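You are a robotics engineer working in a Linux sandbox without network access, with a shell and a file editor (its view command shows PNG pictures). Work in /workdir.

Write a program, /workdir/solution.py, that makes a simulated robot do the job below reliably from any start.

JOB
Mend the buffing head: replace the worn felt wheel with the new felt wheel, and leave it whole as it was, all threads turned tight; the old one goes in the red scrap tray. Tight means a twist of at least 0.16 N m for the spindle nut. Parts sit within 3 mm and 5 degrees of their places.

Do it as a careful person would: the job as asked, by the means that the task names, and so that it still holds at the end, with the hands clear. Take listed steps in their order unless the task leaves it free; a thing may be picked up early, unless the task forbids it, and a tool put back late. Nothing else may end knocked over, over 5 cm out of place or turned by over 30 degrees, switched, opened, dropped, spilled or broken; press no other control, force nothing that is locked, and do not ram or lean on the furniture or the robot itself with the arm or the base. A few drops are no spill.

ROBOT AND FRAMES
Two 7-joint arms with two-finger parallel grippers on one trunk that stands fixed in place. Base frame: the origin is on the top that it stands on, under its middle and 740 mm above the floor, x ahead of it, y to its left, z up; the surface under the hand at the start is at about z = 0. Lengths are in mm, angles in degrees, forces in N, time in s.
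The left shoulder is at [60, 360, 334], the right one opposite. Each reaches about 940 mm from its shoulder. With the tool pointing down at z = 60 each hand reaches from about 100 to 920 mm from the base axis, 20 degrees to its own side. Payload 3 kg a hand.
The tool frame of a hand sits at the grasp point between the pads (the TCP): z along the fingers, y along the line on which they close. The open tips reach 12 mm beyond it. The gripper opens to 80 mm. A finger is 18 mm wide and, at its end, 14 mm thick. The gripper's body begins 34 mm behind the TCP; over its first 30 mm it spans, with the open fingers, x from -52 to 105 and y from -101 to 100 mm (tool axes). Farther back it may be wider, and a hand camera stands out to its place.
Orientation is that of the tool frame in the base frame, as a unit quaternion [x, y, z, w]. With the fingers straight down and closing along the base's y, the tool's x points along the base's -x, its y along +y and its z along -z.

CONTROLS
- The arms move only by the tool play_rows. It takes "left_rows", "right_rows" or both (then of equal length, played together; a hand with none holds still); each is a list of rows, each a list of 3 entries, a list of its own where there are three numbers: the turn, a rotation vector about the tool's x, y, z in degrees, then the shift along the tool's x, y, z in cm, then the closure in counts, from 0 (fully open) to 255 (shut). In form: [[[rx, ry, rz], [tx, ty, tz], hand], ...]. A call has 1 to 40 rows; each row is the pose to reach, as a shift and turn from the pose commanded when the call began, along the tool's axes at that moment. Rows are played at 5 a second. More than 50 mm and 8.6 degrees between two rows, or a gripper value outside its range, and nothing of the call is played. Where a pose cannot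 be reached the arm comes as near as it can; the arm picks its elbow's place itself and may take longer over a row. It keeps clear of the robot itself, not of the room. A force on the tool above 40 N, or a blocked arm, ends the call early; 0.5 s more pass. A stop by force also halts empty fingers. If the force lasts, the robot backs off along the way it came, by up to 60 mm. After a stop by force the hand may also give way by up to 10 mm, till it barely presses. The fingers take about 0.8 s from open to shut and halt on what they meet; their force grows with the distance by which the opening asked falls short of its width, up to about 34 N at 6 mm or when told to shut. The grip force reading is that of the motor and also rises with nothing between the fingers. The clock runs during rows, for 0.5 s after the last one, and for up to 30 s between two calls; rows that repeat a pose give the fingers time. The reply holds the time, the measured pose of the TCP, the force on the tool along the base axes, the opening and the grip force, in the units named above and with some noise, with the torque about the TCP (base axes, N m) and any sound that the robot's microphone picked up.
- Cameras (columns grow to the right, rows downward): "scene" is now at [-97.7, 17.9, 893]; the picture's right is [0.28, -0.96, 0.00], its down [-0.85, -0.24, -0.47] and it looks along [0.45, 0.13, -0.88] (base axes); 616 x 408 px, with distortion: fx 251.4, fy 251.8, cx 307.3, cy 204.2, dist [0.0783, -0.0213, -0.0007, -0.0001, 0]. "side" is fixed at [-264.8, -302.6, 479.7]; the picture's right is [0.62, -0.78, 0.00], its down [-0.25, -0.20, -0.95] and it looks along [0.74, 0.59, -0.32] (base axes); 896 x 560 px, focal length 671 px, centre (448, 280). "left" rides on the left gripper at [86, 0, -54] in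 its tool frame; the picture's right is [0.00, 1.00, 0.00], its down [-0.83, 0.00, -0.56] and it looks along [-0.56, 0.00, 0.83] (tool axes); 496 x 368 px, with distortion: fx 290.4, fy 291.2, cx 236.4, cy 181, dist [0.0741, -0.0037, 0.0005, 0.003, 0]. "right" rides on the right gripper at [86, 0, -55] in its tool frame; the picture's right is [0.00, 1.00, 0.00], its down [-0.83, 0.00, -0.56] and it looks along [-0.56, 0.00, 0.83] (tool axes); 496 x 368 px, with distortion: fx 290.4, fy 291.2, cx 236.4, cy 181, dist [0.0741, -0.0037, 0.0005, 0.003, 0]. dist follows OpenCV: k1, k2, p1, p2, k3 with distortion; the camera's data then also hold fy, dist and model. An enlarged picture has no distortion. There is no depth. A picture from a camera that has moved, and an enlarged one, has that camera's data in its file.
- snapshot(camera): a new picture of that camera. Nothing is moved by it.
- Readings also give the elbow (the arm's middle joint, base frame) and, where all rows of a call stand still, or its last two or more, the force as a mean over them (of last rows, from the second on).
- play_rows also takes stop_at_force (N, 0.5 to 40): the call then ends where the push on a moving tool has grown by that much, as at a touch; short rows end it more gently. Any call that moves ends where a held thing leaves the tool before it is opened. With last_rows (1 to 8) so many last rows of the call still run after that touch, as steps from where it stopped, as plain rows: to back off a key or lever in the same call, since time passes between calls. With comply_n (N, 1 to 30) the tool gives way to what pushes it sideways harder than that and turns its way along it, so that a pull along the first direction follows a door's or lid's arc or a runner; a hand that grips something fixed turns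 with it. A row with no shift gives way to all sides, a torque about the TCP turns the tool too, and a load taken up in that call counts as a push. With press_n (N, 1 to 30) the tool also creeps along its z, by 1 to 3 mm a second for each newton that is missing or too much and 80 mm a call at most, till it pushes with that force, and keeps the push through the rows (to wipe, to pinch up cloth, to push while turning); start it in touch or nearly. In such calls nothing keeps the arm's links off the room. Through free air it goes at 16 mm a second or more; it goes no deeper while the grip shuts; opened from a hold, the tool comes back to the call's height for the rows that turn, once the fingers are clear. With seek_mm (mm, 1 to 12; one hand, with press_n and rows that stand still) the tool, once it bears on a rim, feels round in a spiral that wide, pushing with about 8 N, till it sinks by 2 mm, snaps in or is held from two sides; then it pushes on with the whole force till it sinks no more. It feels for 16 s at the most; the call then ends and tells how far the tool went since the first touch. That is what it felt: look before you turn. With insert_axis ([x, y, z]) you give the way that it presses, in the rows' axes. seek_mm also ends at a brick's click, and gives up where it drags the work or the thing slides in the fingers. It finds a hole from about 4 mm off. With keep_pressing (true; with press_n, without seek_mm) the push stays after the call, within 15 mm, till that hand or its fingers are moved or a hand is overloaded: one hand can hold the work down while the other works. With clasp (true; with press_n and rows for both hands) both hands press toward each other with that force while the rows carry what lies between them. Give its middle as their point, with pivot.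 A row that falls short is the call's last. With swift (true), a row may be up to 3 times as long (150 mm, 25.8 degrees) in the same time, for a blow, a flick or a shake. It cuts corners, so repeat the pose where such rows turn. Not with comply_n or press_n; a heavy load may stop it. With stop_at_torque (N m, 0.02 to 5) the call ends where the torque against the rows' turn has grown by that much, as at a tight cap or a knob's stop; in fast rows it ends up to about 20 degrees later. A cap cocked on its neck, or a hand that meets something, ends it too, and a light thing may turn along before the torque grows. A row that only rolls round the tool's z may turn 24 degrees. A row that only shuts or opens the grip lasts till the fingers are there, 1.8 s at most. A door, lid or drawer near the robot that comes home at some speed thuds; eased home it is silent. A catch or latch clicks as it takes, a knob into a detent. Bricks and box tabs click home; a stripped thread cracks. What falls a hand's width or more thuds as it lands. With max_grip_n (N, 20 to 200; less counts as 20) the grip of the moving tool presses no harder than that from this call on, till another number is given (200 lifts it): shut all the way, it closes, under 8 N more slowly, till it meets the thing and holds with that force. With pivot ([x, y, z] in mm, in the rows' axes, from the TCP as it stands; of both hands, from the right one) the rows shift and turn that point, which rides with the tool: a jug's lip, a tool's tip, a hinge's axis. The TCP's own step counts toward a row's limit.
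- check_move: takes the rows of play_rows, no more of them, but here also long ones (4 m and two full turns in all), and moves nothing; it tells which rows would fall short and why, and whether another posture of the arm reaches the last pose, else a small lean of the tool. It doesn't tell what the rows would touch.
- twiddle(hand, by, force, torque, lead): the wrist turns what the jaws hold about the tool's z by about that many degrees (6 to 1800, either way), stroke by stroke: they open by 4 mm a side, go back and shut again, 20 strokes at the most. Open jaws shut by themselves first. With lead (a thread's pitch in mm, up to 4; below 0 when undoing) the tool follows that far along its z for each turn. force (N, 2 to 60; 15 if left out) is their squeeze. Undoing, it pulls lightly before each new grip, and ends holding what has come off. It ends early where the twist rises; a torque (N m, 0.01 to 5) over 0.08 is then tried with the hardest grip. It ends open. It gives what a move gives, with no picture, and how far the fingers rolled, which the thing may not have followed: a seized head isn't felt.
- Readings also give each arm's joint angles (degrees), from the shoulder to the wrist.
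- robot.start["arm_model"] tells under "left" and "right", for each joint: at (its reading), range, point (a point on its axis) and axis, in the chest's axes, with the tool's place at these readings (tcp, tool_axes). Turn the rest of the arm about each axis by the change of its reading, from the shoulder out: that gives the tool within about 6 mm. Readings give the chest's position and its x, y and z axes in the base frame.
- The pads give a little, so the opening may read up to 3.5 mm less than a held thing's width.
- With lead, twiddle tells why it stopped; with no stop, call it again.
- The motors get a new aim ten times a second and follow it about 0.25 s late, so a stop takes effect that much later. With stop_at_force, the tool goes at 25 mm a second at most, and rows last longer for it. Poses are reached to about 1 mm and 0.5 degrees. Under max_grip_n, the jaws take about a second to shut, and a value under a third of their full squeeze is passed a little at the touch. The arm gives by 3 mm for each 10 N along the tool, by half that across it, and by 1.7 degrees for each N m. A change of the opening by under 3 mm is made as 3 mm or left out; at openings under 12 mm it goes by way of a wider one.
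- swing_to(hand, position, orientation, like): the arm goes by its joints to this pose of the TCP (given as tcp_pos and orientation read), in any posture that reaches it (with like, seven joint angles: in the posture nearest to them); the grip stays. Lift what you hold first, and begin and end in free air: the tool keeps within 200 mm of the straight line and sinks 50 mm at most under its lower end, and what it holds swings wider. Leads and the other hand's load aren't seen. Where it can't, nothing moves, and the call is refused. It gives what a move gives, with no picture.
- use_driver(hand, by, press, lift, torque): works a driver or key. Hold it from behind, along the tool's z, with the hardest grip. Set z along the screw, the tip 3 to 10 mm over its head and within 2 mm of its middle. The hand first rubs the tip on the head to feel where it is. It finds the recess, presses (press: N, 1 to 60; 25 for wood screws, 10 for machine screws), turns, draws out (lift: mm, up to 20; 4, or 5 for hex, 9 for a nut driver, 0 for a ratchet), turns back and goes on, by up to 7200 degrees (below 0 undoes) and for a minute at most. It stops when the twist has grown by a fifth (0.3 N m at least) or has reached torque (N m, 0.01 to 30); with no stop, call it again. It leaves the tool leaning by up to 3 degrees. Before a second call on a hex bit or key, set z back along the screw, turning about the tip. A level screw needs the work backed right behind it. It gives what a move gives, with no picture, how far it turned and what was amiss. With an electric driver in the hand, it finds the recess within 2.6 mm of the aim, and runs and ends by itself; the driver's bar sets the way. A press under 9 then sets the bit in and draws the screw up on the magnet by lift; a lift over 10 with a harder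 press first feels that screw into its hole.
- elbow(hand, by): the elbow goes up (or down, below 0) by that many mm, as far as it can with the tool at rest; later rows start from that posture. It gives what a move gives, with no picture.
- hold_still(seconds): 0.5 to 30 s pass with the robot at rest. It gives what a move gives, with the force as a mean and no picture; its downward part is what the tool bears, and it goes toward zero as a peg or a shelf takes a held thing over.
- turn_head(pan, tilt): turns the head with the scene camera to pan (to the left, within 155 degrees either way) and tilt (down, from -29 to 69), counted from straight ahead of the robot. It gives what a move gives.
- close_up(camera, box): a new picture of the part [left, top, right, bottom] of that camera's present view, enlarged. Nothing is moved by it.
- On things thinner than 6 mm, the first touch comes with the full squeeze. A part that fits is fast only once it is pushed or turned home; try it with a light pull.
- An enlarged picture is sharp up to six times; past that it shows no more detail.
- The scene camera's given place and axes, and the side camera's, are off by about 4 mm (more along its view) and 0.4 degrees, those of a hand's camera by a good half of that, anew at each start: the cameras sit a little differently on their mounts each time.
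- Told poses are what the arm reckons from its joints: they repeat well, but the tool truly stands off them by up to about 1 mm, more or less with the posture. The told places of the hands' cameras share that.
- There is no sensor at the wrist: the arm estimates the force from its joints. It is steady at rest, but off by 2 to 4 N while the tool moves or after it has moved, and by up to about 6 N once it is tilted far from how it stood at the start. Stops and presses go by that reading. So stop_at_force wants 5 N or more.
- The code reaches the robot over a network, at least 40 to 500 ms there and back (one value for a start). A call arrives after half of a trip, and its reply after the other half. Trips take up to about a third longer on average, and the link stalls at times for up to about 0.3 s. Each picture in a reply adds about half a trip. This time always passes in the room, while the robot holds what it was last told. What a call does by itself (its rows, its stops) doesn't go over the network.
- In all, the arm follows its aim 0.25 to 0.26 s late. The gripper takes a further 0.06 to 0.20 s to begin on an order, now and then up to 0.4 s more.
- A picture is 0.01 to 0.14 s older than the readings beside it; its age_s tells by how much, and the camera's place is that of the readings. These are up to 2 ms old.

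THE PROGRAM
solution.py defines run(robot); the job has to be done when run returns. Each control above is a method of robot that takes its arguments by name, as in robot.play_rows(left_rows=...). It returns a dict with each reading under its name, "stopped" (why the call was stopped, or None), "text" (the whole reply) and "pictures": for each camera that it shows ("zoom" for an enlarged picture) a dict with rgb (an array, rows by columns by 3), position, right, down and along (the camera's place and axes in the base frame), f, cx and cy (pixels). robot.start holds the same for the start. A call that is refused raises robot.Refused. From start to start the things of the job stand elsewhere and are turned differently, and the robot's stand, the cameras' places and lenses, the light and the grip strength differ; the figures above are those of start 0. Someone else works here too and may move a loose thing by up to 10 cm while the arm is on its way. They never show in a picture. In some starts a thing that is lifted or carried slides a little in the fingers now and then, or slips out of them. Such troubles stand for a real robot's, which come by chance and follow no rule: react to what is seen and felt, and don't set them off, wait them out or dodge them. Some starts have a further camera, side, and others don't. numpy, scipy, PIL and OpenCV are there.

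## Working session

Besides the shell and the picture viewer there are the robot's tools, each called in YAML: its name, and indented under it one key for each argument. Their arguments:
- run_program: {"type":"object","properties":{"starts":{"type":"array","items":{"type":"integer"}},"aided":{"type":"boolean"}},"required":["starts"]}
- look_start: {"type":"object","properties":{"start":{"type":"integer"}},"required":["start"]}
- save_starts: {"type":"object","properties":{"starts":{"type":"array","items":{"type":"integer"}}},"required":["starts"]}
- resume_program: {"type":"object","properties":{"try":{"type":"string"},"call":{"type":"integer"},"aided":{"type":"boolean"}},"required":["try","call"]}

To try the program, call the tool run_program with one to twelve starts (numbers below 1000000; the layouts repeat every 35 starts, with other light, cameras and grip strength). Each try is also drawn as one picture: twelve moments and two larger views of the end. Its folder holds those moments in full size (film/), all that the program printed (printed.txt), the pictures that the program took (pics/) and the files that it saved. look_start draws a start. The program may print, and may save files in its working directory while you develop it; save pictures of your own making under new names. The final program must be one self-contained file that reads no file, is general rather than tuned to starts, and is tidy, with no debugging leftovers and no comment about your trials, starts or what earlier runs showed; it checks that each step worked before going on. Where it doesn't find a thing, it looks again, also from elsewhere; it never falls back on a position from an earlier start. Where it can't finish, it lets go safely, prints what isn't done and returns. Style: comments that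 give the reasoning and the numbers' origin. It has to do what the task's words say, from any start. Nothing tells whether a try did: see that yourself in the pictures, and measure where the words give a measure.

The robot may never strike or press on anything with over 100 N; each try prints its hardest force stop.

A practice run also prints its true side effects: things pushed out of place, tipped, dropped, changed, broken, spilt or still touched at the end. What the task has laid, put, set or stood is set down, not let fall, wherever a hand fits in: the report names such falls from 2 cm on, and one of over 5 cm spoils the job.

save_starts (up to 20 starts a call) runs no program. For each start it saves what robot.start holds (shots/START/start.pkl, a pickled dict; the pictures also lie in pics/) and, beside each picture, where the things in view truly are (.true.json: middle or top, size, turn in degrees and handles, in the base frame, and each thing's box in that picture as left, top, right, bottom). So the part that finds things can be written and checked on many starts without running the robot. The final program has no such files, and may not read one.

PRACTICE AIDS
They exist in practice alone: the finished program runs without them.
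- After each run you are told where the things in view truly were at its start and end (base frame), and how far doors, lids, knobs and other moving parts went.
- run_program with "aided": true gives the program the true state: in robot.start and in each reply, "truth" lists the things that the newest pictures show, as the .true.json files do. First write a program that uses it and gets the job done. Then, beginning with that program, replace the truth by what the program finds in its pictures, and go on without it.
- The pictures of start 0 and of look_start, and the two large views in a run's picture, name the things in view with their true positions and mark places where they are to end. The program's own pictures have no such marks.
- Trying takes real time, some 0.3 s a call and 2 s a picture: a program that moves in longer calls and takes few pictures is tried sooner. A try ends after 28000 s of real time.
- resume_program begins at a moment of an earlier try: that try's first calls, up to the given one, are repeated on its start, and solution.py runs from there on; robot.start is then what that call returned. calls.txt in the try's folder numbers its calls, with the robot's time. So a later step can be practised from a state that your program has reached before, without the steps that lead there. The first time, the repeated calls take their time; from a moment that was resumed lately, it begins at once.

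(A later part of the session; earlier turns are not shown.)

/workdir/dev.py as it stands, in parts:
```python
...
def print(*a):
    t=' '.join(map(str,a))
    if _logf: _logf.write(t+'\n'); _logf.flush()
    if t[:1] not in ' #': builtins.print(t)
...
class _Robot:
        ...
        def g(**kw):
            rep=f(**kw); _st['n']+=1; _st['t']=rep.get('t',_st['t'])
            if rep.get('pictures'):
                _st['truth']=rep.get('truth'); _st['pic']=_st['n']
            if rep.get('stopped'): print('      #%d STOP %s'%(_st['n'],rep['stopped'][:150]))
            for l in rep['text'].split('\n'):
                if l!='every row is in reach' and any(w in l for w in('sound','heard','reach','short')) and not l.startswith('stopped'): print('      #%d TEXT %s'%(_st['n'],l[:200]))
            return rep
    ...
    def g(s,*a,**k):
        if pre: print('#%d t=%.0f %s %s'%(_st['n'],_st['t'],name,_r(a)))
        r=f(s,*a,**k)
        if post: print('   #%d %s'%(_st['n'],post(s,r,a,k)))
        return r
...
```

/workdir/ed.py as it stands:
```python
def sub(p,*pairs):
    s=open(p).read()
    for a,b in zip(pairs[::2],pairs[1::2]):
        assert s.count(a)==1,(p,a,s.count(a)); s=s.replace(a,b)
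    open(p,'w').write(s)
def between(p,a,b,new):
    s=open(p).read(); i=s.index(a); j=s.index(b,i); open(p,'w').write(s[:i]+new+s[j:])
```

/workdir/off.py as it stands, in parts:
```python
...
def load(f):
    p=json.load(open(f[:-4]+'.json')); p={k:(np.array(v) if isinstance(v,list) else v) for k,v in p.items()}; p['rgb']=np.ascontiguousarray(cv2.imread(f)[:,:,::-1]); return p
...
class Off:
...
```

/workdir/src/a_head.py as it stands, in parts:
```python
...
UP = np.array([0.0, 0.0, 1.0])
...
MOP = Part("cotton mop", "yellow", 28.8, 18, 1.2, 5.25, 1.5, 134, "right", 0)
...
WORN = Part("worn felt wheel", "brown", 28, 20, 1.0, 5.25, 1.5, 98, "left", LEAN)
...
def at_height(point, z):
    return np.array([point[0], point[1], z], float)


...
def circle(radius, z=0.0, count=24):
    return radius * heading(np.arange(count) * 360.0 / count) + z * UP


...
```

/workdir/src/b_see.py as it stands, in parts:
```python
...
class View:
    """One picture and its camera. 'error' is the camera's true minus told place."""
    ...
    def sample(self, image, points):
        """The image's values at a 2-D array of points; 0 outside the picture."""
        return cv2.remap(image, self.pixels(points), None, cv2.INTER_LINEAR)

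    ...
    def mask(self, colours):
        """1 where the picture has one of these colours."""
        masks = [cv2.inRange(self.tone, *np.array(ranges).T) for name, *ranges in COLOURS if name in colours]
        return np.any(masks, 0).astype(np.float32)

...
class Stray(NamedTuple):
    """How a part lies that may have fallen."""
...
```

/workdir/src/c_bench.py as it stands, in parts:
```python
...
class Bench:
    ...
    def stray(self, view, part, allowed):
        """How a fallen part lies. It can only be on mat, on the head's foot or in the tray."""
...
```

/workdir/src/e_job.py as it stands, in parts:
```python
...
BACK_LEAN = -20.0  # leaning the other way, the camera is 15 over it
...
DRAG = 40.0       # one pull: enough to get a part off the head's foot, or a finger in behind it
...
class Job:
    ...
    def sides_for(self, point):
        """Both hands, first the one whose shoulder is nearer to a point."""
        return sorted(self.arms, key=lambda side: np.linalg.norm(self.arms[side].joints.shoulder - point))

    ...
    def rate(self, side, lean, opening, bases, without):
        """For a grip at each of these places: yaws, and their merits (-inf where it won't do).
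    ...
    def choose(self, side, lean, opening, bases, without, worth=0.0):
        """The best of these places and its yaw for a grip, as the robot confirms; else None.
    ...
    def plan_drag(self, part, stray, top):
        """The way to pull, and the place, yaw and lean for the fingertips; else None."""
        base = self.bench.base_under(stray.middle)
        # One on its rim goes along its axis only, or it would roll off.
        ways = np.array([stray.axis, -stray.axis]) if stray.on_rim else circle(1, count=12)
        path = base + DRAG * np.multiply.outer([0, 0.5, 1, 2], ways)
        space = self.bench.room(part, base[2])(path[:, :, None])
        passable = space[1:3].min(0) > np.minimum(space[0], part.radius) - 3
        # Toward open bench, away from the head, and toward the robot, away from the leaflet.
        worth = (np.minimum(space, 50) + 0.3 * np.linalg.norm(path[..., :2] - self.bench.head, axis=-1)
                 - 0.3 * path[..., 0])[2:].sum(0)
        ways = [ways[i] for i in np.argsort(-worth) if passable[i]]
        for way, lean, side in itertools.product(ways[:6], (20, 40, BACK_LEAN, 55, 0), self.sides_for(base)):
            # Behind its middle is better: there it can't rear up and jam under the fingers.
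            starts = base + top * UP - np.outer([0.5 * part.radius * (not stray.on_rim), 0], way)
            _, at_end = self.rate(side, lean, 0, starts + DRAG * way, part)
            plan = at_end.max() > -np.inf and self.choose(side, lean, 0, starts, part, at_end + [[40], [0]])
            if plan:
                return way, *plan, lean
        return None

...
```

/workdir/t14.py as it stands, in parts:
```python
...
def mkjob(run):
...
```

run_program:
  starts: [247,644,716,1417,1421,1430,1402,1405,1408,1413,1425,1433]
  aided: true

```text
start 247: the program ran to its end; ended at 729 s after 265 calls; force stops 0; side effects: none; picture: runs/020_start247/film.png
truly, at the start (base frame, mm): new felt wheel middle [430.0, 29.0, 10.0], turned 131.0 degrees; spacer collar middle [365.0, 210.0, 126.0], turned -90.0 degrees; cotton mop middle [365.0, 210.0, 143.0], turned -90.0 degrees; clamping flange middle [365.0, 210.0, 157.0], turned -90.0 degrees; spindle nut middle [365.0, 210.0, 169.0], turned -90.0 degrees; worn felt wheel middle [365.0, 210.0, 108.0], turned -90.0 degrees; red scrap tray top [314.0, 439.0, 4.0], turned -95.0 degrees; buffing head leaflet middle [606.0, 95.0, 133.0], turned -89.0 degrees; red scrap tray middle [314.0, 439.0, 15.0], turned -95.0 degrees
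truly, at the end (base frame, mm): new felt wheel middle [365.0, 210.0, 108.0], turned -79.0 degrees; spacer collar middle [680.0, 736.0, 12.0], turned 49.0 degrees; cotton mop middle [348.0, -60.0, 9.0], turned -106.0 degrees; clamping flange middle [300.0, 60.0, 5.0], turned -92.0 degrees; spindle nut middle [201.0, 184.0, 8.0], turned -84.0 degrees; worn felt wheel middle [325.0, 439.0, 14.0], turned -62.0 degrees; red scrap tray top [314.0, 439.0, 4.0], turned -95.0 degrees; sunglasses leaflet middle [629.0, -480.0, 133.0], turned -90.0 degrees; red scrap tray middle [314.0, 439.0, 15.0], turned -95.0 degrees; lens rest middle [355.0, -680.0, 12.0], turned -90.0 degrees; black sunglass front middle [355.0, -265.0, 24.0], turned -90.0 degrees; brown sunglass front middle [429.0, -265.0, 24.0], turned -90.0 degrees
FORCED DROP spindle nut at [294.2, 182.2, 214.9] call 35
spindle nut: it has left the jaws; trying again
FORCED DROP spacer collar at [399.7, 321.9, 215.1] call 142
spacer collar: it has left the jaws; trying again
FORCED DROP spacer collar at [382.3, 275.3, 215.4] call 160
spacer collar: it has left the jaws; trying again
spacer collar: it is nowhere to be seen; trying again
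spacer collar: it is nowhere to be seen; trying again
spacer collar: it is nowhere to be seen; trying again
spacer collar: it is nowhere to be seen; trying again
Stopped at the spacer collar: too many attempts failed.
Not done: fit the spacer collar; fit the cotton mop; fit the clamping flange; fit the spindle nut; check on the worn felt wheel.
END t=729 calls=265

start 644: the program ran to its end; ended at 1120 s after 404 calls; force stops 0; side effects: none; picture: runs/020_start644/film.png
truly, at the start (base frame, mm): new felt wheel middle [303.0, 4.0, 10.0], turned 34.0 degrees; spacer collar middle [365.0, 210.0, 126.0], turned -90.0 degrees; cotton mop middle [365.0, 210.0, 143.0], turned -90.0 degrees; clamping flange middle [365.0, 210.0, 157.0], turned -90.0 degrees; spindle nut middle [365.0, 210.0, 169.0], turned -90.0 degrees; worn felt wheel middle [365.0, 210.0, 108.0], turned -90.0 degrees; red scrap tray top [314.0, 407.0, 4.0], turned -80.0 degrees; buffing head leaflet middle [552.0, 139.0, 133.0], turned -101.0 degrees; red scrap tray middle [314.0, 407.0, 15.0], turned -80.0 degrees
truly, at the end (base frame, mm): new felt wheel middle [365.0, 210.0, 108.0], turned 147.0 degrees; spacer collar middle [365.0, 210.0, 126.0], turned -43.0 degrees; cotton mop middle [365.0, 210.0, 143.0], turned -90.0 degrees; clamping flange middle [365.0, 210.0, 157.0], turned -91.0 degrees; spindle nut middle [365.0, 210.0, 169.0], turned 169.0 degrees; worn felt wheel middle [324.0, 409.0, 14.0], turned -53.0 degrees; red scrap tray top [314.0, 407.0, 4.0], turned -80.0 degrees; sunglasses leaflet middle [629.0, -480.0, 133.0], turned -90.0 degrees; red scrap tray middle [314.0, 407.0, 15.0], turned -80.0 degrees; lens rest middle [355.0, -680.0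, 12.0], turned -90.0 degrees; black sunglass front middle [355.0, -265.0, 24.0], turned -90.0 degrees; brown sunglass front middle [429.0, -265.0, 24.0], turned -90.0 degrees
FORCED DROP new felt wheel at [335.9, 106.2, 215.0] call 120
new felt wheel: it has left the jaws; trying again
FORCED DROP new felt wheel at [339.4, 128.0, 215.0] call 140
new felt wheel: it has left the jaws; trying again
FORCED DROP new felt wheel at [327.8, 120.5, 215.4] call 184
new felt wheel: it has left the jaws; trying again
The new wheel is on, the nut is tight and the worn wheel lies in the tray.
END t=1119 calls=404

start 716: the program ran to its end; ended at 896 s after 313 calls; force stops 0; side effects: none; picture: runs/020_start716/film.png
truly, at the start (base frame, mm): new felt wheel middle [327.0, 69.0, 10.0], turned 103.0 degrees; spacer collar middle [365.0, 210.0, 126.0], turned -90.0 degrees; cotton mop middle [365.0, 210.0, 143.0], turned -90.0 degrees; clamping flange middle [365.0, 210.0, 157.0], turned -90.0 degrees; spindle nut middle [365.0, 210.0, 169.0], turned -90.0 degrees; worn felt wheel middle [365.0, 210.0, 108.0], turned -90.0 degrees; red scrap tray top [355.0, 417.0, 4.0], turned -82.0 degrees; buffing head leaflet middle [581.0, 252.0, 133.0], turned -101.0 degrees
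truly, at the end (base frame, mm): new felt wheel middle [365.0, 210.0, 108.0], turned 155.0 degrees; spacer collar middle [365.0, 210.0, 126.0], turned -88.0 degrees; cotton mop middle [365.0, 210.0, 143.0], turned 79.0 degrees; clamping flange middle [365.0, 210.0, 157.0], turned 48.0 degrees; spindle nut middle [365.0, 210.0, 169.0], turned 171.0 degrees; worn felt wheel middle [357.0, 417.0, 14.0], turned -53.0 degrees; red scrap tray top [354.0, 417.0, 4.0], turned -82.0 degrees; sunglasses leaflet middle [629.0, -480.0, 133.0], turned -90.0 degrees; red scrap tray middle [354.0, 417.0, 15.0], turned -82.0 degrees; buffing head leaflet middle [581.0, 252.0, 133.0], turned -101.0 degrees; lens rest middle [355.0, -680.0, 12.0], turned -90.0 degrees; black sunglass front middle [355.0, -265.0, 24.0], turned -90.0 degrees; brown sunglass front middle [429.0, -265.0, 24.0], turned -90.0 degrees
FORCED DROP clamping flange at [390.7, 135.1, 215.1] call 51
clamping flange: it has left the jaws; trying again
FORCED DROP cotton mop at [366.6, 132.4, 215.1] call 68
cotton mop: it has left the jaws; trying again
FORCED DROP new felt wheel at [341.0, 120.1, 214.6] call 121
new felt wheel: it has left the jaws; trying again
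The new wheel is on, the nut is tight and the worn wheel lies in the tray.
END t=896 calls=313

start 1417: the program ran to its end; ended at 651 s after 272 calls; force stops 0; side effects: none; picture: runs/020_start1417/film.png
truly, at the start (base frame, mm): new felt wheel middle [276.0, 122.0, 10.0], turned 137.0 degrees; spacer collar middle [265.0, 260.0, 126.0], turned -90.0 degrees; cotton mop middle [265.0, 260.0, 143.0], turned -90.0 degrees; clamping flange middle [265.0, 260.0, 157.0], turned -90.0 degrees; spindle nut middle [265.0, 260.0, 169.0], turned -90.0 degrees; worn felt wheel middle [265.0, 260.0, 108.0], turned -90.0 degrees; red scrap tray top [131.0, 160.0, 4.0], turned 34.0 degrees; buffing head leaflet middle [467.0, 383.0, 133.0], turned -81.0 degrees
truly, at the end (base frame, mm): new felt wheel middle [265.0, 260.0, 108.0], turned 162.0 degrees; spacer collar middle [193.0, 121.0, 12.0], turned -59.0 degrees; cotton mop middle [254.0, 154.0, 9.0], turned -104.0 degrees; clamping flange middle [420.0, 85.0, 5.0], turned -114.0 degrees; spindle nut middle [295.0, 138.0, 8.0], turned -77.0 degrees; worn felt wheel middle [138.0, 154.0, 14.0], turned -129.0 degrees; red scrap tray top [131.0, 160.0, 4.0], turned 34.0 degrees; buffing head leaflet middle [467.0, 383.0, 133.0], turned -81.0 degrees; sunglasses leaflet middle [529.0, -430.0, 133.0], turned -90.0 degrees; lens rest middle [255.0, -630.0, 12.0], turned -90.0 degrees; black right-hand plug-in temple middle [336.0, -788.0, 79.0], turned -90.0 degrees
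FORCED DROP spindle nut at [325.0, 168.5, 214.9] call 35
spindle nut: it has left the jaws; trying again
clamping flange: it has left the jaws; trying again
FORCED DROP cotton mop at [282.2, 180.6, 214.6] call 85
cotton mop: it has left the jaws; trying again
FORCED DROP spacer collar at [229.6, 152.4, 214.7] call 202
spacer collar: it has left the jaws; trying again
Stopped at the spacer collar: no hand gets at it.
Not done: fit the spacer collar; fit the cotton mop; fit the clamping flange; fit the spindle nut; check on the worn felt wheel.
END t=651 calls=272

start 1421: the program ran to its end; ended at 789 s after 284 calls; force stops 0; side effects: none; picture: runs/020_start1421/film.png
truly, at the start (base frame, mm): new felt wheel middle [320.0, 31.0, 10.0], turned 122.0 degrees; spacer collar middle [365.0, 260.0, 126.0], turned -90.0 degrees; cotton mop middle [365.0, 260.0, 143.0], turned -90.0 degrees; clamping flange middle [365.0, 260.0, 157.0], turned -90.0 degrees; spindle nut middle [365.0, 260.0, 169.0], turned -90.0 degrees; worn felt wheel middle [365.0, 260.0, 108.0], turned -90.0 degrees; red scrap tray top [339.0, 434.0, 4.0], turned -80.0 degrees; red scrap tray middle [339.0, 434.0, 15.0], turned -80.0 degrees; buffing head leaflet middle [562.0, 204.0, 133.0], turned -88.0 degrees
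truly, at the end (base frame, mm): new felt wheel middle [365.0, 260.0, 108.0], turned -119.0 degrees; spacer collar middle [365.0, 260.0, 126.0], turned -149.0 degrees; cotton mop middle [409.0, 173.0, 14.0], turned -102.0 degrees; clamping flange middle [180.0, 38.0, 5.0], turned -66.0 degrees; spindle nut middle [228.0, 156.0, 8.0], turned 140.0 degrees; worn felt wheel middle [350.0, 435.0, 14.0], turned -58.0 degrees; red scrap tray top [339.0, 434.0, 4.0], turned -80.0 degrees; red scrap tray middle [339.0, 434.0, 15.0], turned -80.0 degrees; sunglasses leaflet middle [629.0, -430.0, 133.0], turned -90.0 degrees; lens rest middle [355.0, -630.0, 12.0], turned -90.0 degrees; black right-hand plug-in temple middle [436.0, -788.0, 79.0], turned -90.0 degrees
FORCED DROP new felt wheel at [345.3, 144.6, 215.1] call 119
new felt wheel: it has left the jaws; trying again
FORCED DROP new felt wheel at [369.5, 166.4, 215.2] call 137
new felt wheel: it has left the jaws; trying again
FORCED DROP cotton mop at [419.2, 158.4, 255.2] call 227
cotton mop: it has left the jaws; trying again
Stopped at the cotton mop: no hand gets at it.
Not done: fit the cotton mop; fit the clamping flange; fit the spindle nut; check on the worn felt wheel.
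END t=788 calls=284

start 1430: the program ran to its end; ended at 733 s after 233 calls; force stops 0; side effects: none; picture: runs/020_start1430/film.png
truly, at the start (base frame, mm): new felt wheel middle [206.0, 114.0, 10.0], turned -112.0 degrees; spacer collar middle [365.0, 260.0, 126.0], turned -90.0 degrees; cotton mop middle [365.0, 260.0, 143.0], turned -90.0 degrees; clamping flange middle [365.0, 260.0, 157.0], turned -90.0 degrees; spindle nut middle [365.0, 260.0, 169.0], turned -90.0 degrees; worn felt wheel middle [365.0, 260.0, 108.0], turned -90.0 degrees; red scrap tray top [304.0, 471.0, 4.0], turned -124.0 degrees; buffing head leaflet middle [557.0, 231.0, 133.0], turned -103.0 degrees; red scrap tray middle [304.0, 471.0, 15.0], turned -124.0 degrees
truly, at the end (base frame, mm): new felt wheel middle [365.0, 260.0, 108.0], turned -70.0 degrees; spacer collar middle [365.0, 260.0, 126.0], turned -105.0 degrees; cotton mop middle [365.0, 260.0, 143.0], turned -90.0 degrees; clamping flange middle [365.0, 260.0, 157.0], turned -90.0 degrees; spindle nut middle [365.0, 260.0, 169.0], turned 152.0 degrees; worn felt wheel middle [314.0, 465.0, 14.0], turned -95.0 degrees; red scrap tray top [304.0, 471.0, 4.0], turned -124.0 degrees; sunglasses leaflet middle [629.0, -430.0, 133.0], turned -90.0 degrees; red scrap tray middle [304.0, 471.0, 15.0], turned -124.0 degrees; lens rest middle [355.0, -630.0, 12.0], turned -90.0 degrees; buffing head leaflet middle [557.0, 231.0, 133.0], turned -103.0 degrees; black right-hand plug-in temple middle [436.0, -788.0, 79.0], turned -90.0 degrees
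The new wheel is on, the nut is tight and the worn wheel lies in the tray.
END t=733 calls=233

start 1402: the program ran to its end; ended at 841 s after 344 calls; force stops 0; side effects: none; picture: runs/020_start1402/film.png
truly, at the start (base frame, mm): new felt wheel middle [430.0, 29.0, 10.0], turned 131.0 degrees; spacer collar middle [365.0, 210.0, 126.0], turned -90.0 degrees; cotton mop middle [365.0, 210.0, 143.0], turned -90.0 degrees; clamping flange middle [365.0, 210.0, 157.0], turned -90.0 degrees; spindle nut middle [365.0, 210.0, 169.0], turned -90.0 degrees; worn felt wheel middle [365.0, 210.0, 108.0], turned -90.0 degrees; red scrap tray top [314.0, 439.0, 4.0], turned -95.0 degrees; buffing head leaflet middle [606.0, 95.0, 133.0], turned -89.0 degrees
truly, at the end (base frame, mm): new felt wheel middle [365.0, 210.0, 108.0], turned -101.0 degrees; spacer collar middle [365.0, 210.0, 126.0], turned 105.0 degrees; cotton mop middle [365.0, 210.0, 143.0], turned -90.0 degrees; clamping flange middle [365.0, 210.0, 157.0], turned -90.0 degrees; spindle nut middle [365.0, 210.0, 169.0], turned 176.0 degrees; worn felt wheel middle [323.0, 436.0, 14.0], turned 19.0 degrees; red scrap tray top [314.0, 439.0, 4.0], turned -95.0 degrees; sunglasses leaflet middle [629.0, -480.0, 133.0], turned -90.0 degrees; red scrap tray middle [314.0, 439.0, 15.0], turned -95.0 degrees; lens rest middle [355.0, -680.0, 12.0], turned -90.0 degrees; black sunglass front middle [355.0, -265.0, 24.0], turned -90.0 degrees; brown sunglass front middle [429.0, -265.0, 24.0], turned -90.0 degrees
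FORCED DROP worn felt wheel at [389.5, 325.0, 214.7] call 101
worn felt wheel: it has left the jaws; trying again
FORCED DROP new felt wheel at [404.5, 94.3, 214.9] call 157
new felt wheel: it has left the jaws; trying again
spacer collar: it has left the jaws; trying again
The new wheel is on, the nut is tight and the worn wheel lies in the tray.
END t=841 calls=344

start 1405: the program ran to its end; ended at 835 s after 300 calls; force stops 0; side effects: none; picture: runs/020_start1405/film.png
truly, at the start (base frame, mm): new felt wheel middle [431.0, 18.0, 10.0], turned -96.0 degrees; spacer collar middle [365.0, 210.0, 126.0], turned -90.0 degrees; cotton mop middle [365.0, 210.0, 143.0], turned -90.0 degrees; clamping flange middle [365.0, 210.0, 157.0], turned -90.0 degrees; spindle nut middle [365.0, 210.0, 169.0], turned -90.0 degrees; worn felt wheel middle [365.0, 210.0, 108.0], turned -90.0 degrees; red scrap tray top [334.0, 413.0, 4.0], turned -69.0 degrees; buffing head leaflet middle [621.0, 139.0, 133.0], turned -92.0 degrees; red scrap tray middle [334.0, 413.0, 15.0], turned -69.0 degrees
truly, at the end (base frame, mm): new felt wheel middle [365.0, 210.0, 108.0], turned -10.0 degrees; spacer collar middle [365.0, 210.0, 126.0], turned -90.0 degrees; cotton mop middle [365.0, 210.0, 143.0], turned -158.0 degrees; clamping flange middle [365.0, 210.0, 157.0], turned 124.0 degrees; spindle nut middle [365.0, 210.0, 169.0], turned 179.0 degrees; worn felt wheel middle [346.0, 417.0, 14.0], turned -52.0 degrees; red scrap tray top [334.0, 413.0, 4.0], turned -69.0 degrees; sunglasses leaflet middle [629.0, -480.0, 133.0], turned -90.0 degrees; red scrap tray middle [334.0, 413.0, 15.0], turned -69.0 degrees; lens rest middle [355.0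, -680.0, 12.0], turned -90.0 degrees; black sunglass front middle [355.0, -265.0, 24.0], turned -90.0 degrees; brown sunglass front middle [429.0, -265.0, 24.0], turned -90.0 degrees
FORCED DROP clamping flange at [339.0, 140.6, 215.0] call 51
clamping flange: it has left the jaws; trying again
FORCED DROP cotton mop at [358.6, 99.6, 215.2] call 92
cotton mop: it has left the jaws; trying again
FORCED DROP new felt wheel at [396.7, 113.7, 215.0] call 145
new felt wheel: it has left the jaws; trying again
The new wheel is on, the nut is tight and the worn wheel lies in the tray.
END t=834 calls=300

start 1408: the program ran to its end; ended at 981 s after 372 calls; force stops 0; side effects: none; picture: runs/020_start1408/film.png
truly, at the start (base frame, mm): new felt wheel middle [324.0, -19.0, 10.0], turned -54.0 degrees; spacer collar middle [365.0, 210.0, 126.0], turned -90.0 degrees; cotton mop middle [365.0, 210.0, 143.0], turned -90.0 degrees; clamping flange middle [365.0, 210.0, 157.0], turned -90.0 degrees; spindle nut middle [365.0, 210.0, 169.0], turned -90.0 degrees; worn felt wheel middle [365.0, 210.0, 108.0], turned -90.0 degrees; red scrap tray top [284.0, 435.0, 4.0], turned -90.0 degrees; buffing head leaflet middle [587.0, 142.0, 133.0], turned -97.0 degrees; red scrap tray middle [284.0, 435.0, 15.0], turned -90.0 degrees
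truly, at the end (base frame, mm): new felt wheel middle [365.0, 210.0, 108.0], turned 160.0 degrees; spacer collar middle [365.0, 210.0, 126.0], turned -91.0 degrees; cotton mop middle [365.0, 210.0, 143.0], turned -103.0 degrees; clamping flange middle [365.0, 210.0, 157.0], turned -73.0 degrees; spindle nut middle [365.0, 210.0, 169.0], turned -177.0 degrees; worn felt wheel middle [295.0, 436.0, 14.0], turned -61.0 degrees; red scrap tray top [284.0, 435.0, 4.0], turned -90.0 degrees; sunglasses leaflet middle [629.0, -480.0, 133.0], turned -90.0 degrees; red scrap tray middle [284.0, 435.0, 15.0], turned -90.0 degrees; lens rest middle [355.0, -680.0, 12.0], turned -90.0 degrees; black sunglass front middle [355.0, -265.0, 24.0], turned -90.0 degrees; brown sunglass front middle [429.0, -265.0, 24.0], turned -90.0 degrees
FORCED DROP new felt wheel at [345.9, 94.7, 214.2] call 119
new felt wheel: it has left the jaws; trying again
FORCED DROP new felt wheel at [347.3, 139.8, 214.9] call 179
new felt wheel: it has left the jaws; trying again
FORCED DROP new felt wheel at [408.4, 311.5, 215.2] call 201
new felt wheel: it has left the jaws; trying again
new felt wheel: the fingers met something on the way down; trying again
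The new wheel is on, the nut is tight and the worn wheel lies in the tray.
END t=981 calls=372

start 1413: the program ran to its end; ended at 888 s after 316 calls; force stops 0; side effects: none; picture: runs/020_start1413/film.png
truly, at the start (base frame, mm): new felt wheel middle [258.0, 49.0, 10.0], turned 144.0 degrees; spacer collar middle [365.0, 210.0, 126.0], turned -90.0 degrees; cotton mop middle [365.0, 210.0, 143.0], turned -90.0 degrees; clamping flange middle [365.0, 210.0, 157.0], turned -90.0 degrees; spindle nut middle [365.0, 210.0, 169.0], turned -90.0 degrees; worn felt wheel middle [365.0, 210.0, 108.0], turned -90.0 degrees; red scrap tray top [384.0, 393.0, 4.0], turned -100.0 degrees; buffing head leaflet middle [601.0, 285.0, 133.0], turned -84.0 degrees; red scrap tray middle [384.0, 393.0, 15.0], turned -100.0 degrees
truly, at the end (base frame, mm): new felt wheel middle [365.0, 210.0, 108.0], turned 175.0 degrees; spacer collar middle [365.0, 210.0, 126.0], turned -62.0 degrees; cotton mop middle [365.0, 210.0, 143.0], turned -90.0 degrees; clamping flange middle [365.0, 210.0, 157.0], turned -30.0 degrees; spindle nut middle [365.0, 210.0, 169.0], turned 174.0 degrees; worn felt wheel middle [385.0, 391.0, 14.0], turned -73.0 degrees; red scrap tray top [384.0, 393.0, 4.0], turned -100.0 degrees; sunglasses leaflet middle [629.0, -480.0, 133.0], turned -90.0 degrees; red scrap tray middle [384.0, 393.0, 15.0], turned -100.0 degrees; buffing head leaflet middle [601.0, 285.0, 133.0], turned -84.0 degrees; lens rest middle [355.0, -680.0, 12.0], turned -90.0 degrees; black sunglass front middle [355.0, -265.0, 24.0], turned -90.0 degrees; brown sunglass front middle [429.0, -265.0, 24.0], turned -90.0 degrees
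FORCED DROP clamping flange at [429.8, 113.8, 215.3] call 50
clamping flange: it has left the jaws; trying again
FORCED DROP spacer collar at [359.1, 93.2, 215.1] call 140
spacer collar: it has left the jaws; trying again
FORCED DROP spacer collar at [363.0, 138.0, 215.2] call 166
spacer collar: it has left the jaws; trying again
The new wheel is on, the nut is tight and the worn wheel lies in the tray.
END t=888 calls=316

start 1425: the program ran to its end; ended at 457 s after 156 calls; force stops 0; side effects: buff worn was dropped, not set down; picture: runs/020_start1425/film.png
truly, at the start (base frame, mm): new felt wheel middle [213.0, -53.0, 10.0], turned 28.0 degrees; spacer collar middle [365.0, 210.0, 126.0], turned -90.0 degrees; cotton mop middle [365.0, 210.0, 143.0], turned -90.0 degrees; clamping flange middle [365.0, 210.0, 157.0], turned -90.0 degrees; spindle nut middle [365.0, 210.0, 169.0], turned -90.0 degrees; worn felt wheel middle [365.0, 210.0, 108.0], turned -90.0 degrees; red scrap tray top [324.0, 428.0, 4.0], turned -111.0 degrees; red scrap tray middle [324.0, 428.0, 15.0], turned -111.0 degrees
truly, at the end (base frame, mm): new felt wheel middle [213.0, -53.0, 10.0], turned 28.0 degrees; spacer collar middle [349.0, -59.0, 8.0], turned -134.0 degrees; cotton mop middle [470.0, -36.0, 9.0], turned -114.0 degrees; clamping flange middle [230.0, 133.0, 5.0], turned -82.0 degrees; spindle nut middle [372.0, 61.0, 8.0], turned 166.0 degrees; worn felt wheel middle [396.0, 327.0, 10.0], turned -76.0 degrees; red scrap tray top [324.0, 428.0, 4.0], turned -111.0 degrees; sunglasses leaflet middle [629.0, -480.0, 133.0], turned -90.0 degrees; red scrap tray middle [324.0, 428.0, 15.0], turned -111.0 degrees; lens rest middle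 [355.0, -680.0, 12.0], turned -90.0 degrees; buffing head leaflet middle [574.0, 246.0, 133.0], turned -77.0 degrees; black sunglass front middle [355.0, -265.0, 24.0], turned -90.0 degrees; brown sunglass front middle [429.0, -265.0, 24.0], turned -90.0 degrees
FORCED DROP worn felt wheel at [395.1, 316.5, 214.8] call 102
worn felt wheel: it has left the jaws; trying again
Stopped at the worn felt wheel: no hand gets at it.
Not done: scrap the worn felt wheel; fit the new felt wheel; fit the spacer collar; fit the cotton mop; fit the clamping flange; fit the spindle nut; check on the worn felt wheel.
END t=457 calls=156

start 1433: the program ran to its end; ended at 755 s after 276 calls; force stops 0; side effects: none; picture: runs/020_start1433/film.png
truly, at the start (base frame, mm): new felt wheel middle [355.0, 36.0, 10.0], turned -63.0 degrees; spacer collar middle [365.0, 210.0, 126.0], turned -90.0 degrees; cotton mop middle [365.0, 210.0, 143.0], turned -90.0 degrees; clamping flange middle [365.0, 210.0, 157.0], turned -90.0 degrees; spindle nut middle [365.0, 210.0, 169.0], turned -90.0 degrees; worn felt wheel middle [365.0, 210.0, 108.0], turned -90.0 degrees; red scrap tray top [278.0, 381.0, 4.0], turned -126.0 degrees; buffing head leaflet middle [613.0, 133.0, 133.0], turned -95.0 degrees; red scrap tray middle [278.0, 381.0, 15.0], turned -126.0 degrees
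truly, at the end (base frame, mm): new felt wheel middle [365.0, 210.0, 108.0], turned -29.0 degrees; spacer collar middle [365.0, 210.0, 126.0], turned -96.0 degrees; cotton mop middle [365.0, 210.0, 143.0], turned -141.0 degrees; clamping flange middle [365.0, 210.0, 157.0], turned -90.0 degrees; spindle nut middle [365.0, 210.0, 169.0], turned 177.0 degrees; worn felt wheel middle [287.0, 374.0, 14.0], turned -91.0 degrees; red scrap tray top [278.0, 381.0, 4.0], turned -126.0 degrees; sunglasses leaflet middle [629.0, -480.0, 133.0], turned -90.0 degrees; red scrap tray middle [278.0, 381.0, 15.0], turned -126.0 degrees; lens rest middle [355.0, -680.0, 12.0], turned -90.0 degrees; black sunglass front middle [355.0, -265.0, 24.0], turned -90.0 degrees; brown sunglass front middle [429.0, -265.0, 24.0], turned -90.0 degrees
FORCED DROP cotton mop at [388.5, 94.1, 214.9] call 67
cotton mop: it has left the jaws; trying again
FORCED DROP new felt wheel at [360.0, 136.4, 215.2] call 120
new felt wheel: it has left the jaws; trying again
FORCED DROP spacer collar at [413.2, 325.7, 215.0] call 164
spacer collar: it has left the jaws; trying again
The new wheel is on, the nut is tight and the worn wheel lies in the tray.
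END t=755 calls=276
```

```bash
cd /workdir && for d in runs/013_* runs/014_* runs/015_* runs/016_* runs/019_* runs/020_*; do f=$d/log.txt; [ -f $f ] || f=$d/printed.txt; grep -v 'look:' $f | grep -B3 -A14 'held thing left' | grep -E 'move|^#.*(slide|park|thread|set_down|scrap|grab|pick)|left the jaws|STRAY|FIT|held thing' | sed -n 1,7p | cut -c1-135 | sed "s/^/${d:5:3}_${d:14} /"; done | cut -c1-150 | grep -v 'STOP' | head -90
```

```text
015_1    #213   r move [181.7, 108.8, 34.0] -> err [-0.7, -0.7, 0.1] yaw 180.2 lean 0.0 F [-0.8, 1.8, 1.2] w 50.9  
015_1    #214   r move [181.7, 108.8, 14.0] -> err [0.1, 0.5, 0.0] yaw 180.2 lean 0.0 F [-1.3, 1.1, 0.8] w 50.9  
015_1 spindle nut: it has left the jaws; trying again
015_1    #218   r move [181.8, 109.3, 215.0] -> err [0.0, -0.3, -0.1] yaw 180.2 lean 0.0 F [-1.3, 2.3, -2.1] w 51.7  
015_1 #220 t=481 pick ['nut', [181.8, 115.0, 0.0], 180.6, 0]
015_1    #222   r move [181.8, 115.0, 215.0] -> err [-0.3, -0.2, 0.2] yaw 180.7 lean 0.2 F [-1.0, -0.1, -1.1] w 51.7  [52, 0, 24, 137, 0, 43,
015_28    #83   l move [366.8, 209.4, 135.0] -> err [-0.3, -0.4, 0.4] yaw -26.2 lean 37.8 F [0.6, -0.5, -3.7] w 43.9  
015_28 #84 t=297 slide [205.0, 3]
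015_28 spacer collar: it has left the jaws; trying again
015_28    #87   l move [366.3, 209.4, 215.0] -> err [-0.7, 0.2, 0.4] yaw -26.3 lean 37.6 F [-1.0, 1.6, -6.0] w 44.2  
015_28    #89   l move [366.8, 209.4, 215.0] -> err [0.8, -0.1, 0.1] yaw -26.4 lean 38.2 F [-0.3, 1.7, -5.6] w 44.2  [3, -1, 24, 137, 0, 82, 0
015_28    #91 FIT collar dof1 from [365.0, 210.2, 163.8] -> [365.0, 210.2, 137.4] pitch 0.0 contrast 0.51 shows True | truth ([365.0, 210.0, 1
016_240    #81   l move [365.8, 259.8, 135.0] -> err [0.6, 0.5, 0.1] yaw -18.3 lean 38.0 F [2.1, -1.4, 0.4] w 44.0  
016_240 #82 t=319 slide [205.0, 3]
016_240 spacer collar: it has left the jaws; trying again
016_240    #85   l move [366.0, 259.9, 215.0] -> err [-0.1, -0.4, 0.3] yaw -18.3 lean 37.7 F [1.3, -1.1, -0.8] w 43.8  
016_240    #87   l move [365.8, 259.8, 215.0] -> err [0.2, -0.2, 0.0] yaw -18.3 lean 38.1 F [1.2, -1.4, -0.7] w 43.8  [4, -5, 14, 141, 1, 81, -
016_240    #89 FIT collar dof1 from [363.9, 260.4, 163.8] -> [363.9, 260.4, 140.7] pitch 0.0 contrast 0.60 shows True | truth ([365.0, 260.0, 1
016_247 #83 t=343 park ['collar', 'left', 38.0]
016_247    #85   l move [364.8, 209.8, 215.0] -> err [-0.1, -0.1, 0.5] yaw -26.1 lean 38.2 F [0.0, 0.9, -1.0] w 23.0  [0, -2, 26, 138, 1, 82, -
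016_247 spacer collar: it has left the jaws; trying again
016_247    #88   l move [420.5, 396.2, 215.0] -> err [0.0, 0.0, 0.0] yaw -9.3 lean 38.1 F [-0.1, 0.9, 1.4] w 43.7  
016_247    #90   l move [365.7, 209.5, 215.0] -> err [0.2, -0.8, -0.3] yaw -26.2 lean 38.0 F [-0.7, 0.8, 0.0] w 43.7  [2, -2, 25, 138, 0, 82, 0
016_247    #92 FIT worn dof1 from [363.9, 210.3, 157.8] -> [363.9, 210.3, 119.8] pitch 0.0 contrast 0.50 shows True | truth ([365.0, 210.0, 108
016_428 #49 t=249 park ['flange', 'right', 0]
016_428    #51   r move [364.4, 209.1, 215.0] -> err [-0.1, -0.1, 0.1] yaw 61.7 lean 0.1 F [0.7, 0.5, -1.2] w 39.0  [48, 24, 16, 104, -8, 53, 5
016_428 clamping flange: it has left the jaws; trying again
016_428    #54   r move [419.1, 65.0, 215.0] -> err [0.0, 0.2, 0.5] yaw -8.4 lean 0.6 F [1.2, -0.8, 0.0] w 59.7  
016_428    #56   r move [365.1, 208.7, 215.0] -> err [-0.0, -0.5, -0.9] yaw 62.0 lean -0.0 F [1.0, -0.9, -1.3] w 59.7  [46, 25, 17, 104, -9, 53
016_428    #58 FIT mop dof1 from [365.1, 208.7, 173.8] -> [365.1, 208.7, 152.6] pitch 0.0 contrast 0.57 shows True | truth ([365.0, 210.0, 143.
019_247    #298   l move [468.5, 396.6, 37.0] -> err [-0.1, -0.0, 0.7] yaw 50.0 lean 38.2 F [0.6, 0.5, 1.0] w 44.1  
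019_247    #299   l move [468.5, 396.6, 17.0] -> err [-0.3, -0.4, -1.0] yaw 49.9 lean 38.0 F [1.7, 1.0, 1.7] w 44.1  
019_247 spacer collar: it has left the jaws; trying again
019_247    #303   l move [467.6, 396.3, 215.0] -> err [-0.4, 0.1, 0.3] yaw 50.0 lean 37.7 F [0.5, 0.5, -0.8] w 44.1  
019_247    #305 STRAY collar 1.01 at [487.2, 388.9, 8.0] axis [0.0, 0.0, 1.0] free True | truth ([487.0, 389.0, 8.0], 0)
019_247    #306   l move [500.0, 389.2, 330.0] -> err [0.5, 0.0, -0.3] yaw 0.0 lean 35.0 F [-1.1, 0.8, -0.2] w 44.1  [-1, 4, -2, 112, -2, 99, -
019_572    #291   r move [314.7, 84.1, 34.0] -> err [0.5, -0.1, -0.3] yaw 60.0 lean -0.1 F [0.2, 0.6, 1.2] w 59.8  
019_572    #292   r move [314.7, 84.1, 14.0] -> err [-0.2, 0.1, 0.4] yaw 60.0 lean 0.3 F [-1.0, 0.7, 0.7] w 59.8  
019_572 clamping flange: it has left the jaws; trying again
019_572    #296   r move [313.9, 83.5, 215.0] -> err [0.0, -0.3, 0.7] yaw 60.0 lean 0.2 F [-1.0, 2.1, -1.0] w 60.4  
019_572    #298 STRAY flange 1.02 at [315.2, 79.4, 4.8] axis [0.0, 0.0, 1.0] free True | truth ([316.0, 79.0, 5.0], 0)
019_572    #299   r move [354.0, 78.5, 330.0] -> err [-0.7, 0.4, -0.3] yaw -0.2 lean 34.6 F [-0.8, -0.1, 0.3] w 60.4  [18, 12, 32, 105, 20, 88,
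020_1402    #208   l move [362.4, 315.0, 36.4] -> err [0.5, 0.4, -0.3] yaw -113.4 lean -19.7 F [-0.8, -0.3, 1.9] w 43.4  
020_1402    #209   l move [362.4, 315.0, 16.4] -> err [-0.3, -0.4, -0.4] yaw -113.4 lean -19.7 F [-1.3, 0.1, 1.2] w 43.4  
020_1402 spacer collar: it has left the jaws; trying again
020_1402    #213   l move [361.2, 315.3, 215.0] -> err [-0.7, 0.9, 0.1] yaw -113.8 lean -19.9 F [-1.2, -0.9, 0.0] w 43.4  
020_1402    #216   l move [366.3, 209.3, 215.0] -> err [-0.2, 0.1, -0.2] yaw -26.2 lean 37.6 F [-0.6, 2.1, 0.8] w 43.4  [5, -2, 21, 138, 0, 81, 
020_1402    #218 FIT collar dof1 from [364.5, 210.1, 163.8] -> [364.5, 210.1, 172.3] pitch 0.0 contrast 0.37 shows False | truth ([383.0, 325.0,
020_1417    #50   r move [265.4, 258.5, 166.0] -> err [-0.3, 0.8, 0.0] yaw 72.0 lean 0.3 F [0.7, 0.1, 0.3] w 60.5  
020_1417 #51 t=277 slide [205.0, 3]
020_1417 clamping flange: it has left the jaws; trying again
020_1417    #54   r move [265.2, 259.0, 215.0] -> err [-0.1, -0.3, 0.5] yaw 72.0 lean 0.3 F [0.9, 1.1, -0.2] w 59.8  
020_1417    #57   r move [265.4, 258.5, 215.0] -> err [-0.1, 0.6, 0.2] yaw 71.9 lean -0.0 F [-0.7, 0.1, -0.1] w 59.8  [48, 27, 27, 102, -15, 54,
020_1417    #59 FIT flange dof1 from [265.4, 258.5, 174.2] -> [265.4, 258.5, 161.4] pitch 0.0 contrast 0.59 shows True | truth ([265.0, 260.0, 1
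```

```bash
cd /workdir && python - <<'EOF'
from ed import *
p='src/e_job.py'
sub(p,'''        for way, lean, side in itertools.product(ways[:6], (20, 40, BACK_LEAN, 55, 0), self.sides_for(base)):
            # Behind its middle is better: there it can't rear up and jam under the fingers.
            starts = base + top * UP - np.outer([0.5 * part.radius * (not stray.on_rim), 0], way)
            _, at_end = self.rate(side, lean, 0, starts + DRAG * way, part)
            plan = at_end.max() > -np.inf and self.choose(side, lean, 0, starts, part, at_end + [[40], [0]])
''','''        offsets = np.vstack([0 * UP, circle(0.6 * (not stray.on_rim), count=8)])
        starts = base + top * UP + part.radius * offsets
        for way, lean, side in itertools.product(ways[:6], (20, 40, BACK_LEAN, 55, 0), self.sides_for(base)):
            _, at_end = self.rate(side, lean, 0, starts + DRAG * way, part)
            at_end -= 60 * (offsets @ way)[:, None]  # held near its front, it may rear up and jam
            plan = at_end.max() > -np.inf and self.choose(side, lean, 0, starts, part, at_end)
''')
EOF
python t16.py | grep -v ' OK '; cat > t21.py <<'EOF'
from t14 import *
import time
for run,P,p in (('runs/020_start1425',WORN,[396,327]),('runs/020_start1421',MOP,[409,123]),('runs/019_start789',WORN,[410,323])):
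    if '1421' in run: continue
    job=mkjob(run); b=job.bench; job.use=lambda s:None; job.route=lambda *a:[0]
    for a in job.arms.values(): a.reaches=lambda r:True
    t=time.time(); print(job.plan_drag(P,Stray(1,at_height(p,0),UP,False),P.height),time.time()-t)
EOF
python t21.py; grep -v 'move\|look:\|None$' runs/020_start1417/log.txt | tail -32 | cut -c1-170
```

```text
572 spindl STUCK [[60, 100]]
644 spacer STUCK [[52, -87]]
644 spacer STUCK [[43, 84]]
789 worn f long [[45, 113], ([80, 93], 0, 1), ([45, 113], 0, 1), ([80, 93], 0, 1), ([45, 113], 0, 1), ([80, 93], 0, 1), ([45, 113], 0, 1)]
789 spacer STUCK [[45, 55]]
789 spacer STUCK [[-63, 17]]
864 spindl long [[0, 108], ([0, 148], 20, 1), ([-20, 113], 20, 1), ([0, 148], 20, 1), ([-20, 113], 20, 1), ([0, 148], 20, 1), ([-20, 113], 20, 1)]
864 worn f long [[16, 120], ([16, 160], 0, 0), ([-4, 126], 20, 1), ([16, 160], 20, 1), ([-4, 126], 20, 1), ([16, 160], 20, 1), ([-4, 126], 20, 1)]
900 spacer STUCK [[27, 68]]
936 spacer STUCK [[52, -87]]
None 5.0623180866241455
(array([ 0.8660254, -0.5      ,  0.       ]), array([410. , 339.8,  20. ]), np.float64(18.424077106595263), 0) 3.7054107189178467
   #252 STRAY collar 0.86 at [191.7, 118.6, 8.0] axis [0.0, 0.0, 1.0] free False | truth ([193.0, 121.0, 12.0], 90)
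#252 t=616 look_from ['right', [280.0, 119.5]]
   #255 STRAY collar 0.93 at [191.5, 120.0, 12.0] axis [0.9, 0.5, 0.0] free True | truth ([193.0, 121.0, 12.0], 90)
#255 t=622 regrip ['collar', [0.93, [191.5, 120.0, 12.0], [0.9, 0.5, 0.0], np.True_]]
#255 t=622 drag ['collar', [0.93, [191.5, 120.0, 12.0], [0.9, 0.5, 0.0], np.True_]]
#255 t=622 search ['collar']
   #256 STRAY collar 0.87 at [191.0, 119.0, 8.0] axis [0.0, 0.0, 1.0] free False | truth ([193.0, 121.0, 12.0], 90)
#256 t=622 look_from ['right', [280.0, 120.0]]
   #259 STRAY collar 0.93 at [191.5, 120.0, 12.0] axis [0.9, 0.5, 0.0] free True | truth ([193.0, 121.0, 12.0], 90)
#259 t=627 regrip ['collar', [0.93, [191.5, 120.0, 12.0], [0.9, 0.5, 0.0], np.True_]]
#259 t=627 drag ['collar', [0.93, [191.5, 120.0, 12.0], [0.9, 0.5, 0.0], np.True_]]
#259 t=627 search ['collar']
   #260 STRAY collar 0.87 at [191.8, 118.6, 8.0] axis [0.0, 0.0, 1.0] free False | truth ([193.0, 121.0, 12.0], 90)
#260 t=627 look_from ['right', [280.0, 120.0]]
   #263 STRAY collar 0.94 at [192.2, 120.0, 12.0] axis [0.9, 0.5, 0.0] free True | truth ([193.0, 121.0, 12.0], 90)
#263 t=633 regrip ['collar', [0.94, [192.2, 120.0, 12.0], [0.9, 0.5, 0.0], np.True_]]
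#263 t=633 drag ['collar', [0.94, [192.2, 120.0, 12.0], [0.9, 0.5, 0.0], np.True_]]
#263 t=633 search ['collar']
   #264 STRAY collar 0.84 at [191.5, 119.0, 12.0] axis [0.9, 0.5, 0.0] free False | truth ([193.0, 121.0, 12.0], 90)
#264 t=633 look_from ['right', [280.0, 119.3]]
   #267 STRAY collar 0.92 at [191.5, 119.0, 12.0] axis [0.9, 0.5, 0.0] free True | truth ([193.0, 121.0, 12.0], 90)
#267 t=638 regrip ['collar', [0.92, [191.5, 119.0, 12.0], [0.9, 0.5, 0.0], np.True_]]
#267 t=638 drag ['collar', [0.92, [191.5, 119.0, 12.0], [0.9, 0.5, 0.0], np.True_]]
#267 t=638 search ['collar']
   #268 STRAY collar 0.86 at [191.5, 119.0, 12.0] axis [0.9, 0.5, 0.0] free False | truth ([193.0, 121.0, 12.0], 90)
#268 t=638 look_from ['right', [280.0, 120.0]]
   #271 STRAY collar 0.92 at [191.5, 119.0, 12.0] axis [0.9, 0.5, 0.0] free True | truth ([193.0, 121.0, 12.0], 90)
#271 t=644 regrip ['collar', [0.92, [191.5, 119.0, 12.0], [0.9, 0.5, 0.0], np.True_]]
#271 t=644 drag ['collar', [0.92, [191.5, 119.0, 12.0], [0.9, 0.5, 0.0], np.True_]]
Stopped at the spacer collar: no hand gets at it.
Not done: fit the spacer collar; fit the cotton mop; fit the clamping flange; fit the spindle nut; check on the worn felt wheel.
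END t=651 calls=272
```

```bash
cd /workdir && cat > t22.py <<'EOF'
from off import *
run='runs/019_start716'; o=Off(run,716%35)
for f in sorted(glob.glob(run+'/pics/*t.png')):
    name=os.path.basename(f)[:-4]; v=View(load(f)); out=[]
    for y in (110,200,380):
        P=np.array([[[x,y,0] for x in range(445,560)]],float); m=v.sample(v.mask(['cream','steel']),P)[0]; s=v.sample(np.ones_like(v.clear),P)[0]; g=v.sample(v.mask(['mat']),P)[0]
        i=[k for k in range(4,100) if g[k-4:k-1].min()>.5 and m[k+1:k+5].min()>.5]
        out.append(445+i[0] if i else None)
    if any(out): print(name,out,end=' | ')
EOF
python t22.py; grep -n 'SHORT' runs/019_start716/log.txt | cut -c1-150 | tail -22
```

```text
000_left [None, 471, 505] | 000_right [453, 471, 505] | 004_left [454, 472, 506] | 009_right [457, None, None] | 014_right [457, 474, 509] | 024_right [457, 475, 510] | 034_right [457, 475, 510] | 046_right [461, 478, None] | 051_right [461, None, None] | 055_right [458, 475, 509] | 066_right [455, 473, None] | 067_right [455, 473, None] | 069_right [454, 472, 506] | 073_right [458, 475, 510] | 084_right [455, 472, 507] | 088_right [458, 474, 509] | 089_right [458, 475, 509] | 092_left [455, 473, None] | 097_right [454, 471, 505] | 111_left [470, 483, None] | 115_right [468, 482, 509] | 128_right [470, 484, 511] | 130_right [468, 481, None] | 145_left [470, 484, 482] | 148_right [468, 482, None] | 162_left [477, None, None] | 166_right [476, 488, None] | 184_right [475, 488, None] | 191_left [None, 489, 513] | 208_left [None, 489, 514] | 216_left [None, 489, None] | 219_left [None, 488, None] | 226_left [None, 489, 514] | 230_left [478, 490, None] | 240_left [476, None, None] | 244_left [None, 489, 514] | 245_left [None, 489, 514] | 248_right [480, 492, 493] | 262_left [477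, 489, None] | 265_right [479, 492, 491] | 279_left [477, 490, None] | 282_right [479, 492, 501] | 288_left [478, 491, None] | 305_left [None, 489, 514] | 326_left [None, 489, 514] | 331_right [475, 487, 510] | 348_right [480, 491, 516] | 352_right [476, 488, None] | 354_right [477, None, None] | 369_right [479, 492, 516] | 373_right [None, 495, None] | 390_right [479, 492, 516] | 398_right [480, 492, 516] | 406_right [479, 491, 516] | 407_right [479, 492, 516] | 410_left [475, 488, 512] | 45:   #39   r move [228.0, 156.0, 9.0] -> err [-0.4, 0.4, 4.9] yaw 57.2 lean 0.1 F [0.8, -0.1, 0.5] w 30.7 SHORT 
115:   #91   l move [418.6, 75.8, 25.0] -> err [-0.2, -0.5, 13.6] yaw -128.0 lean 39.9 F [0.8, -1.9, 2.2] w 0.0 SHORT 
138:   #106   r move [440.3, 44.1, 22.0] -> err [0.3, 0.4, 16.0] yaw 76.9 lean -0.1 F [0.7, -0.1, 0.5] w 0.0 SHORT 
159:   #121   l move [458.6, 13.7, 22.0] -> err [0.3, -0.3, 15.0] yaw 49.0 lean -0.0 F [2.0, -0.2, 2.3] w 0.0 SHORT 
178:   #137   l move [491.5, -6.5, 24.4] -> err [-0.2, -0.3, 14.2] yaw -130.3 lean 20.0 F [0.7, -0.7, 1.3] w 0.0 SHORT 
197:   #153   l move [525.7, -25.9, 24.4] -> err [0.6, -1.3, 16.0] yaw -54.4 lean 20.3 F [0.8, 0.8, 4.4] w 0.0 SHORT 
228:   #178   l move [204.8, 10.2, 12.0] -> err [0.5, -0.1, 4.1] yaw -67.6 lean 38.1 F [0.8, -0.9, 2.1] w 23.1 SHORT 
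251:   #198   l move [366.3, 419.7, 15.8] -> err [0.7, 0.3, 9.4] yaw 10.8 lean 28.0 F [0.3, -0.6, 2.6] w 55.2 SHORT 
293:   #230   l move [342.3, 116.8, 26.4] -> err [-0.0, -1.2, 12.6] yaw -70.6 lean 20.0 F [0.1, -0.4, 1.1] w 0.0 SHORT 
312:   #246   l move [334.5, 110.4, 26.4] -> err [0.4, 0.5, 8.2] yaw -72.3 lean 19.7 F [1.9, -1.4, 1.8] w 0.0 SHORT 
315:   #248   l move [314.9, 76.3, 34.6] -> err [17.5, 28.1, 0.1] yaw -72.2 lean 19.6 F [0.7, -0.2, 5.9] w 0.0 SHORT 
344:   #271   l move [368.9, 208.1, 112.6] -> err [-0.8, 0.3, 2.4] yaw -26.4 lean 38.0 F [-0.6, 0.3, 2.5] w 53.6 SHORT 
368:   #291   l move [367.5, 208.3, 132.5] -> err [-0.2, 0.7, 2.3] yaw -26.4 lean 37.8 F [-0.5, 0.3, 3.3] w 23.0 SHORT 
393:   #312   r move [364.8, 209.6, 146.0] -> err [0.3, 0.1, 2.3] yaw 61.8 lean 0.5 F [0.5, -1.1, -0.9] w 57.1 SHORT 
417:   #332   r move [363.6, 208.1, 164.7] -> err [-0.2, 0.4, 1.5] yaw 61.8 lean 0.1 F [-0.4, -1.9, -0.5] w 37.9 SHORT 
```

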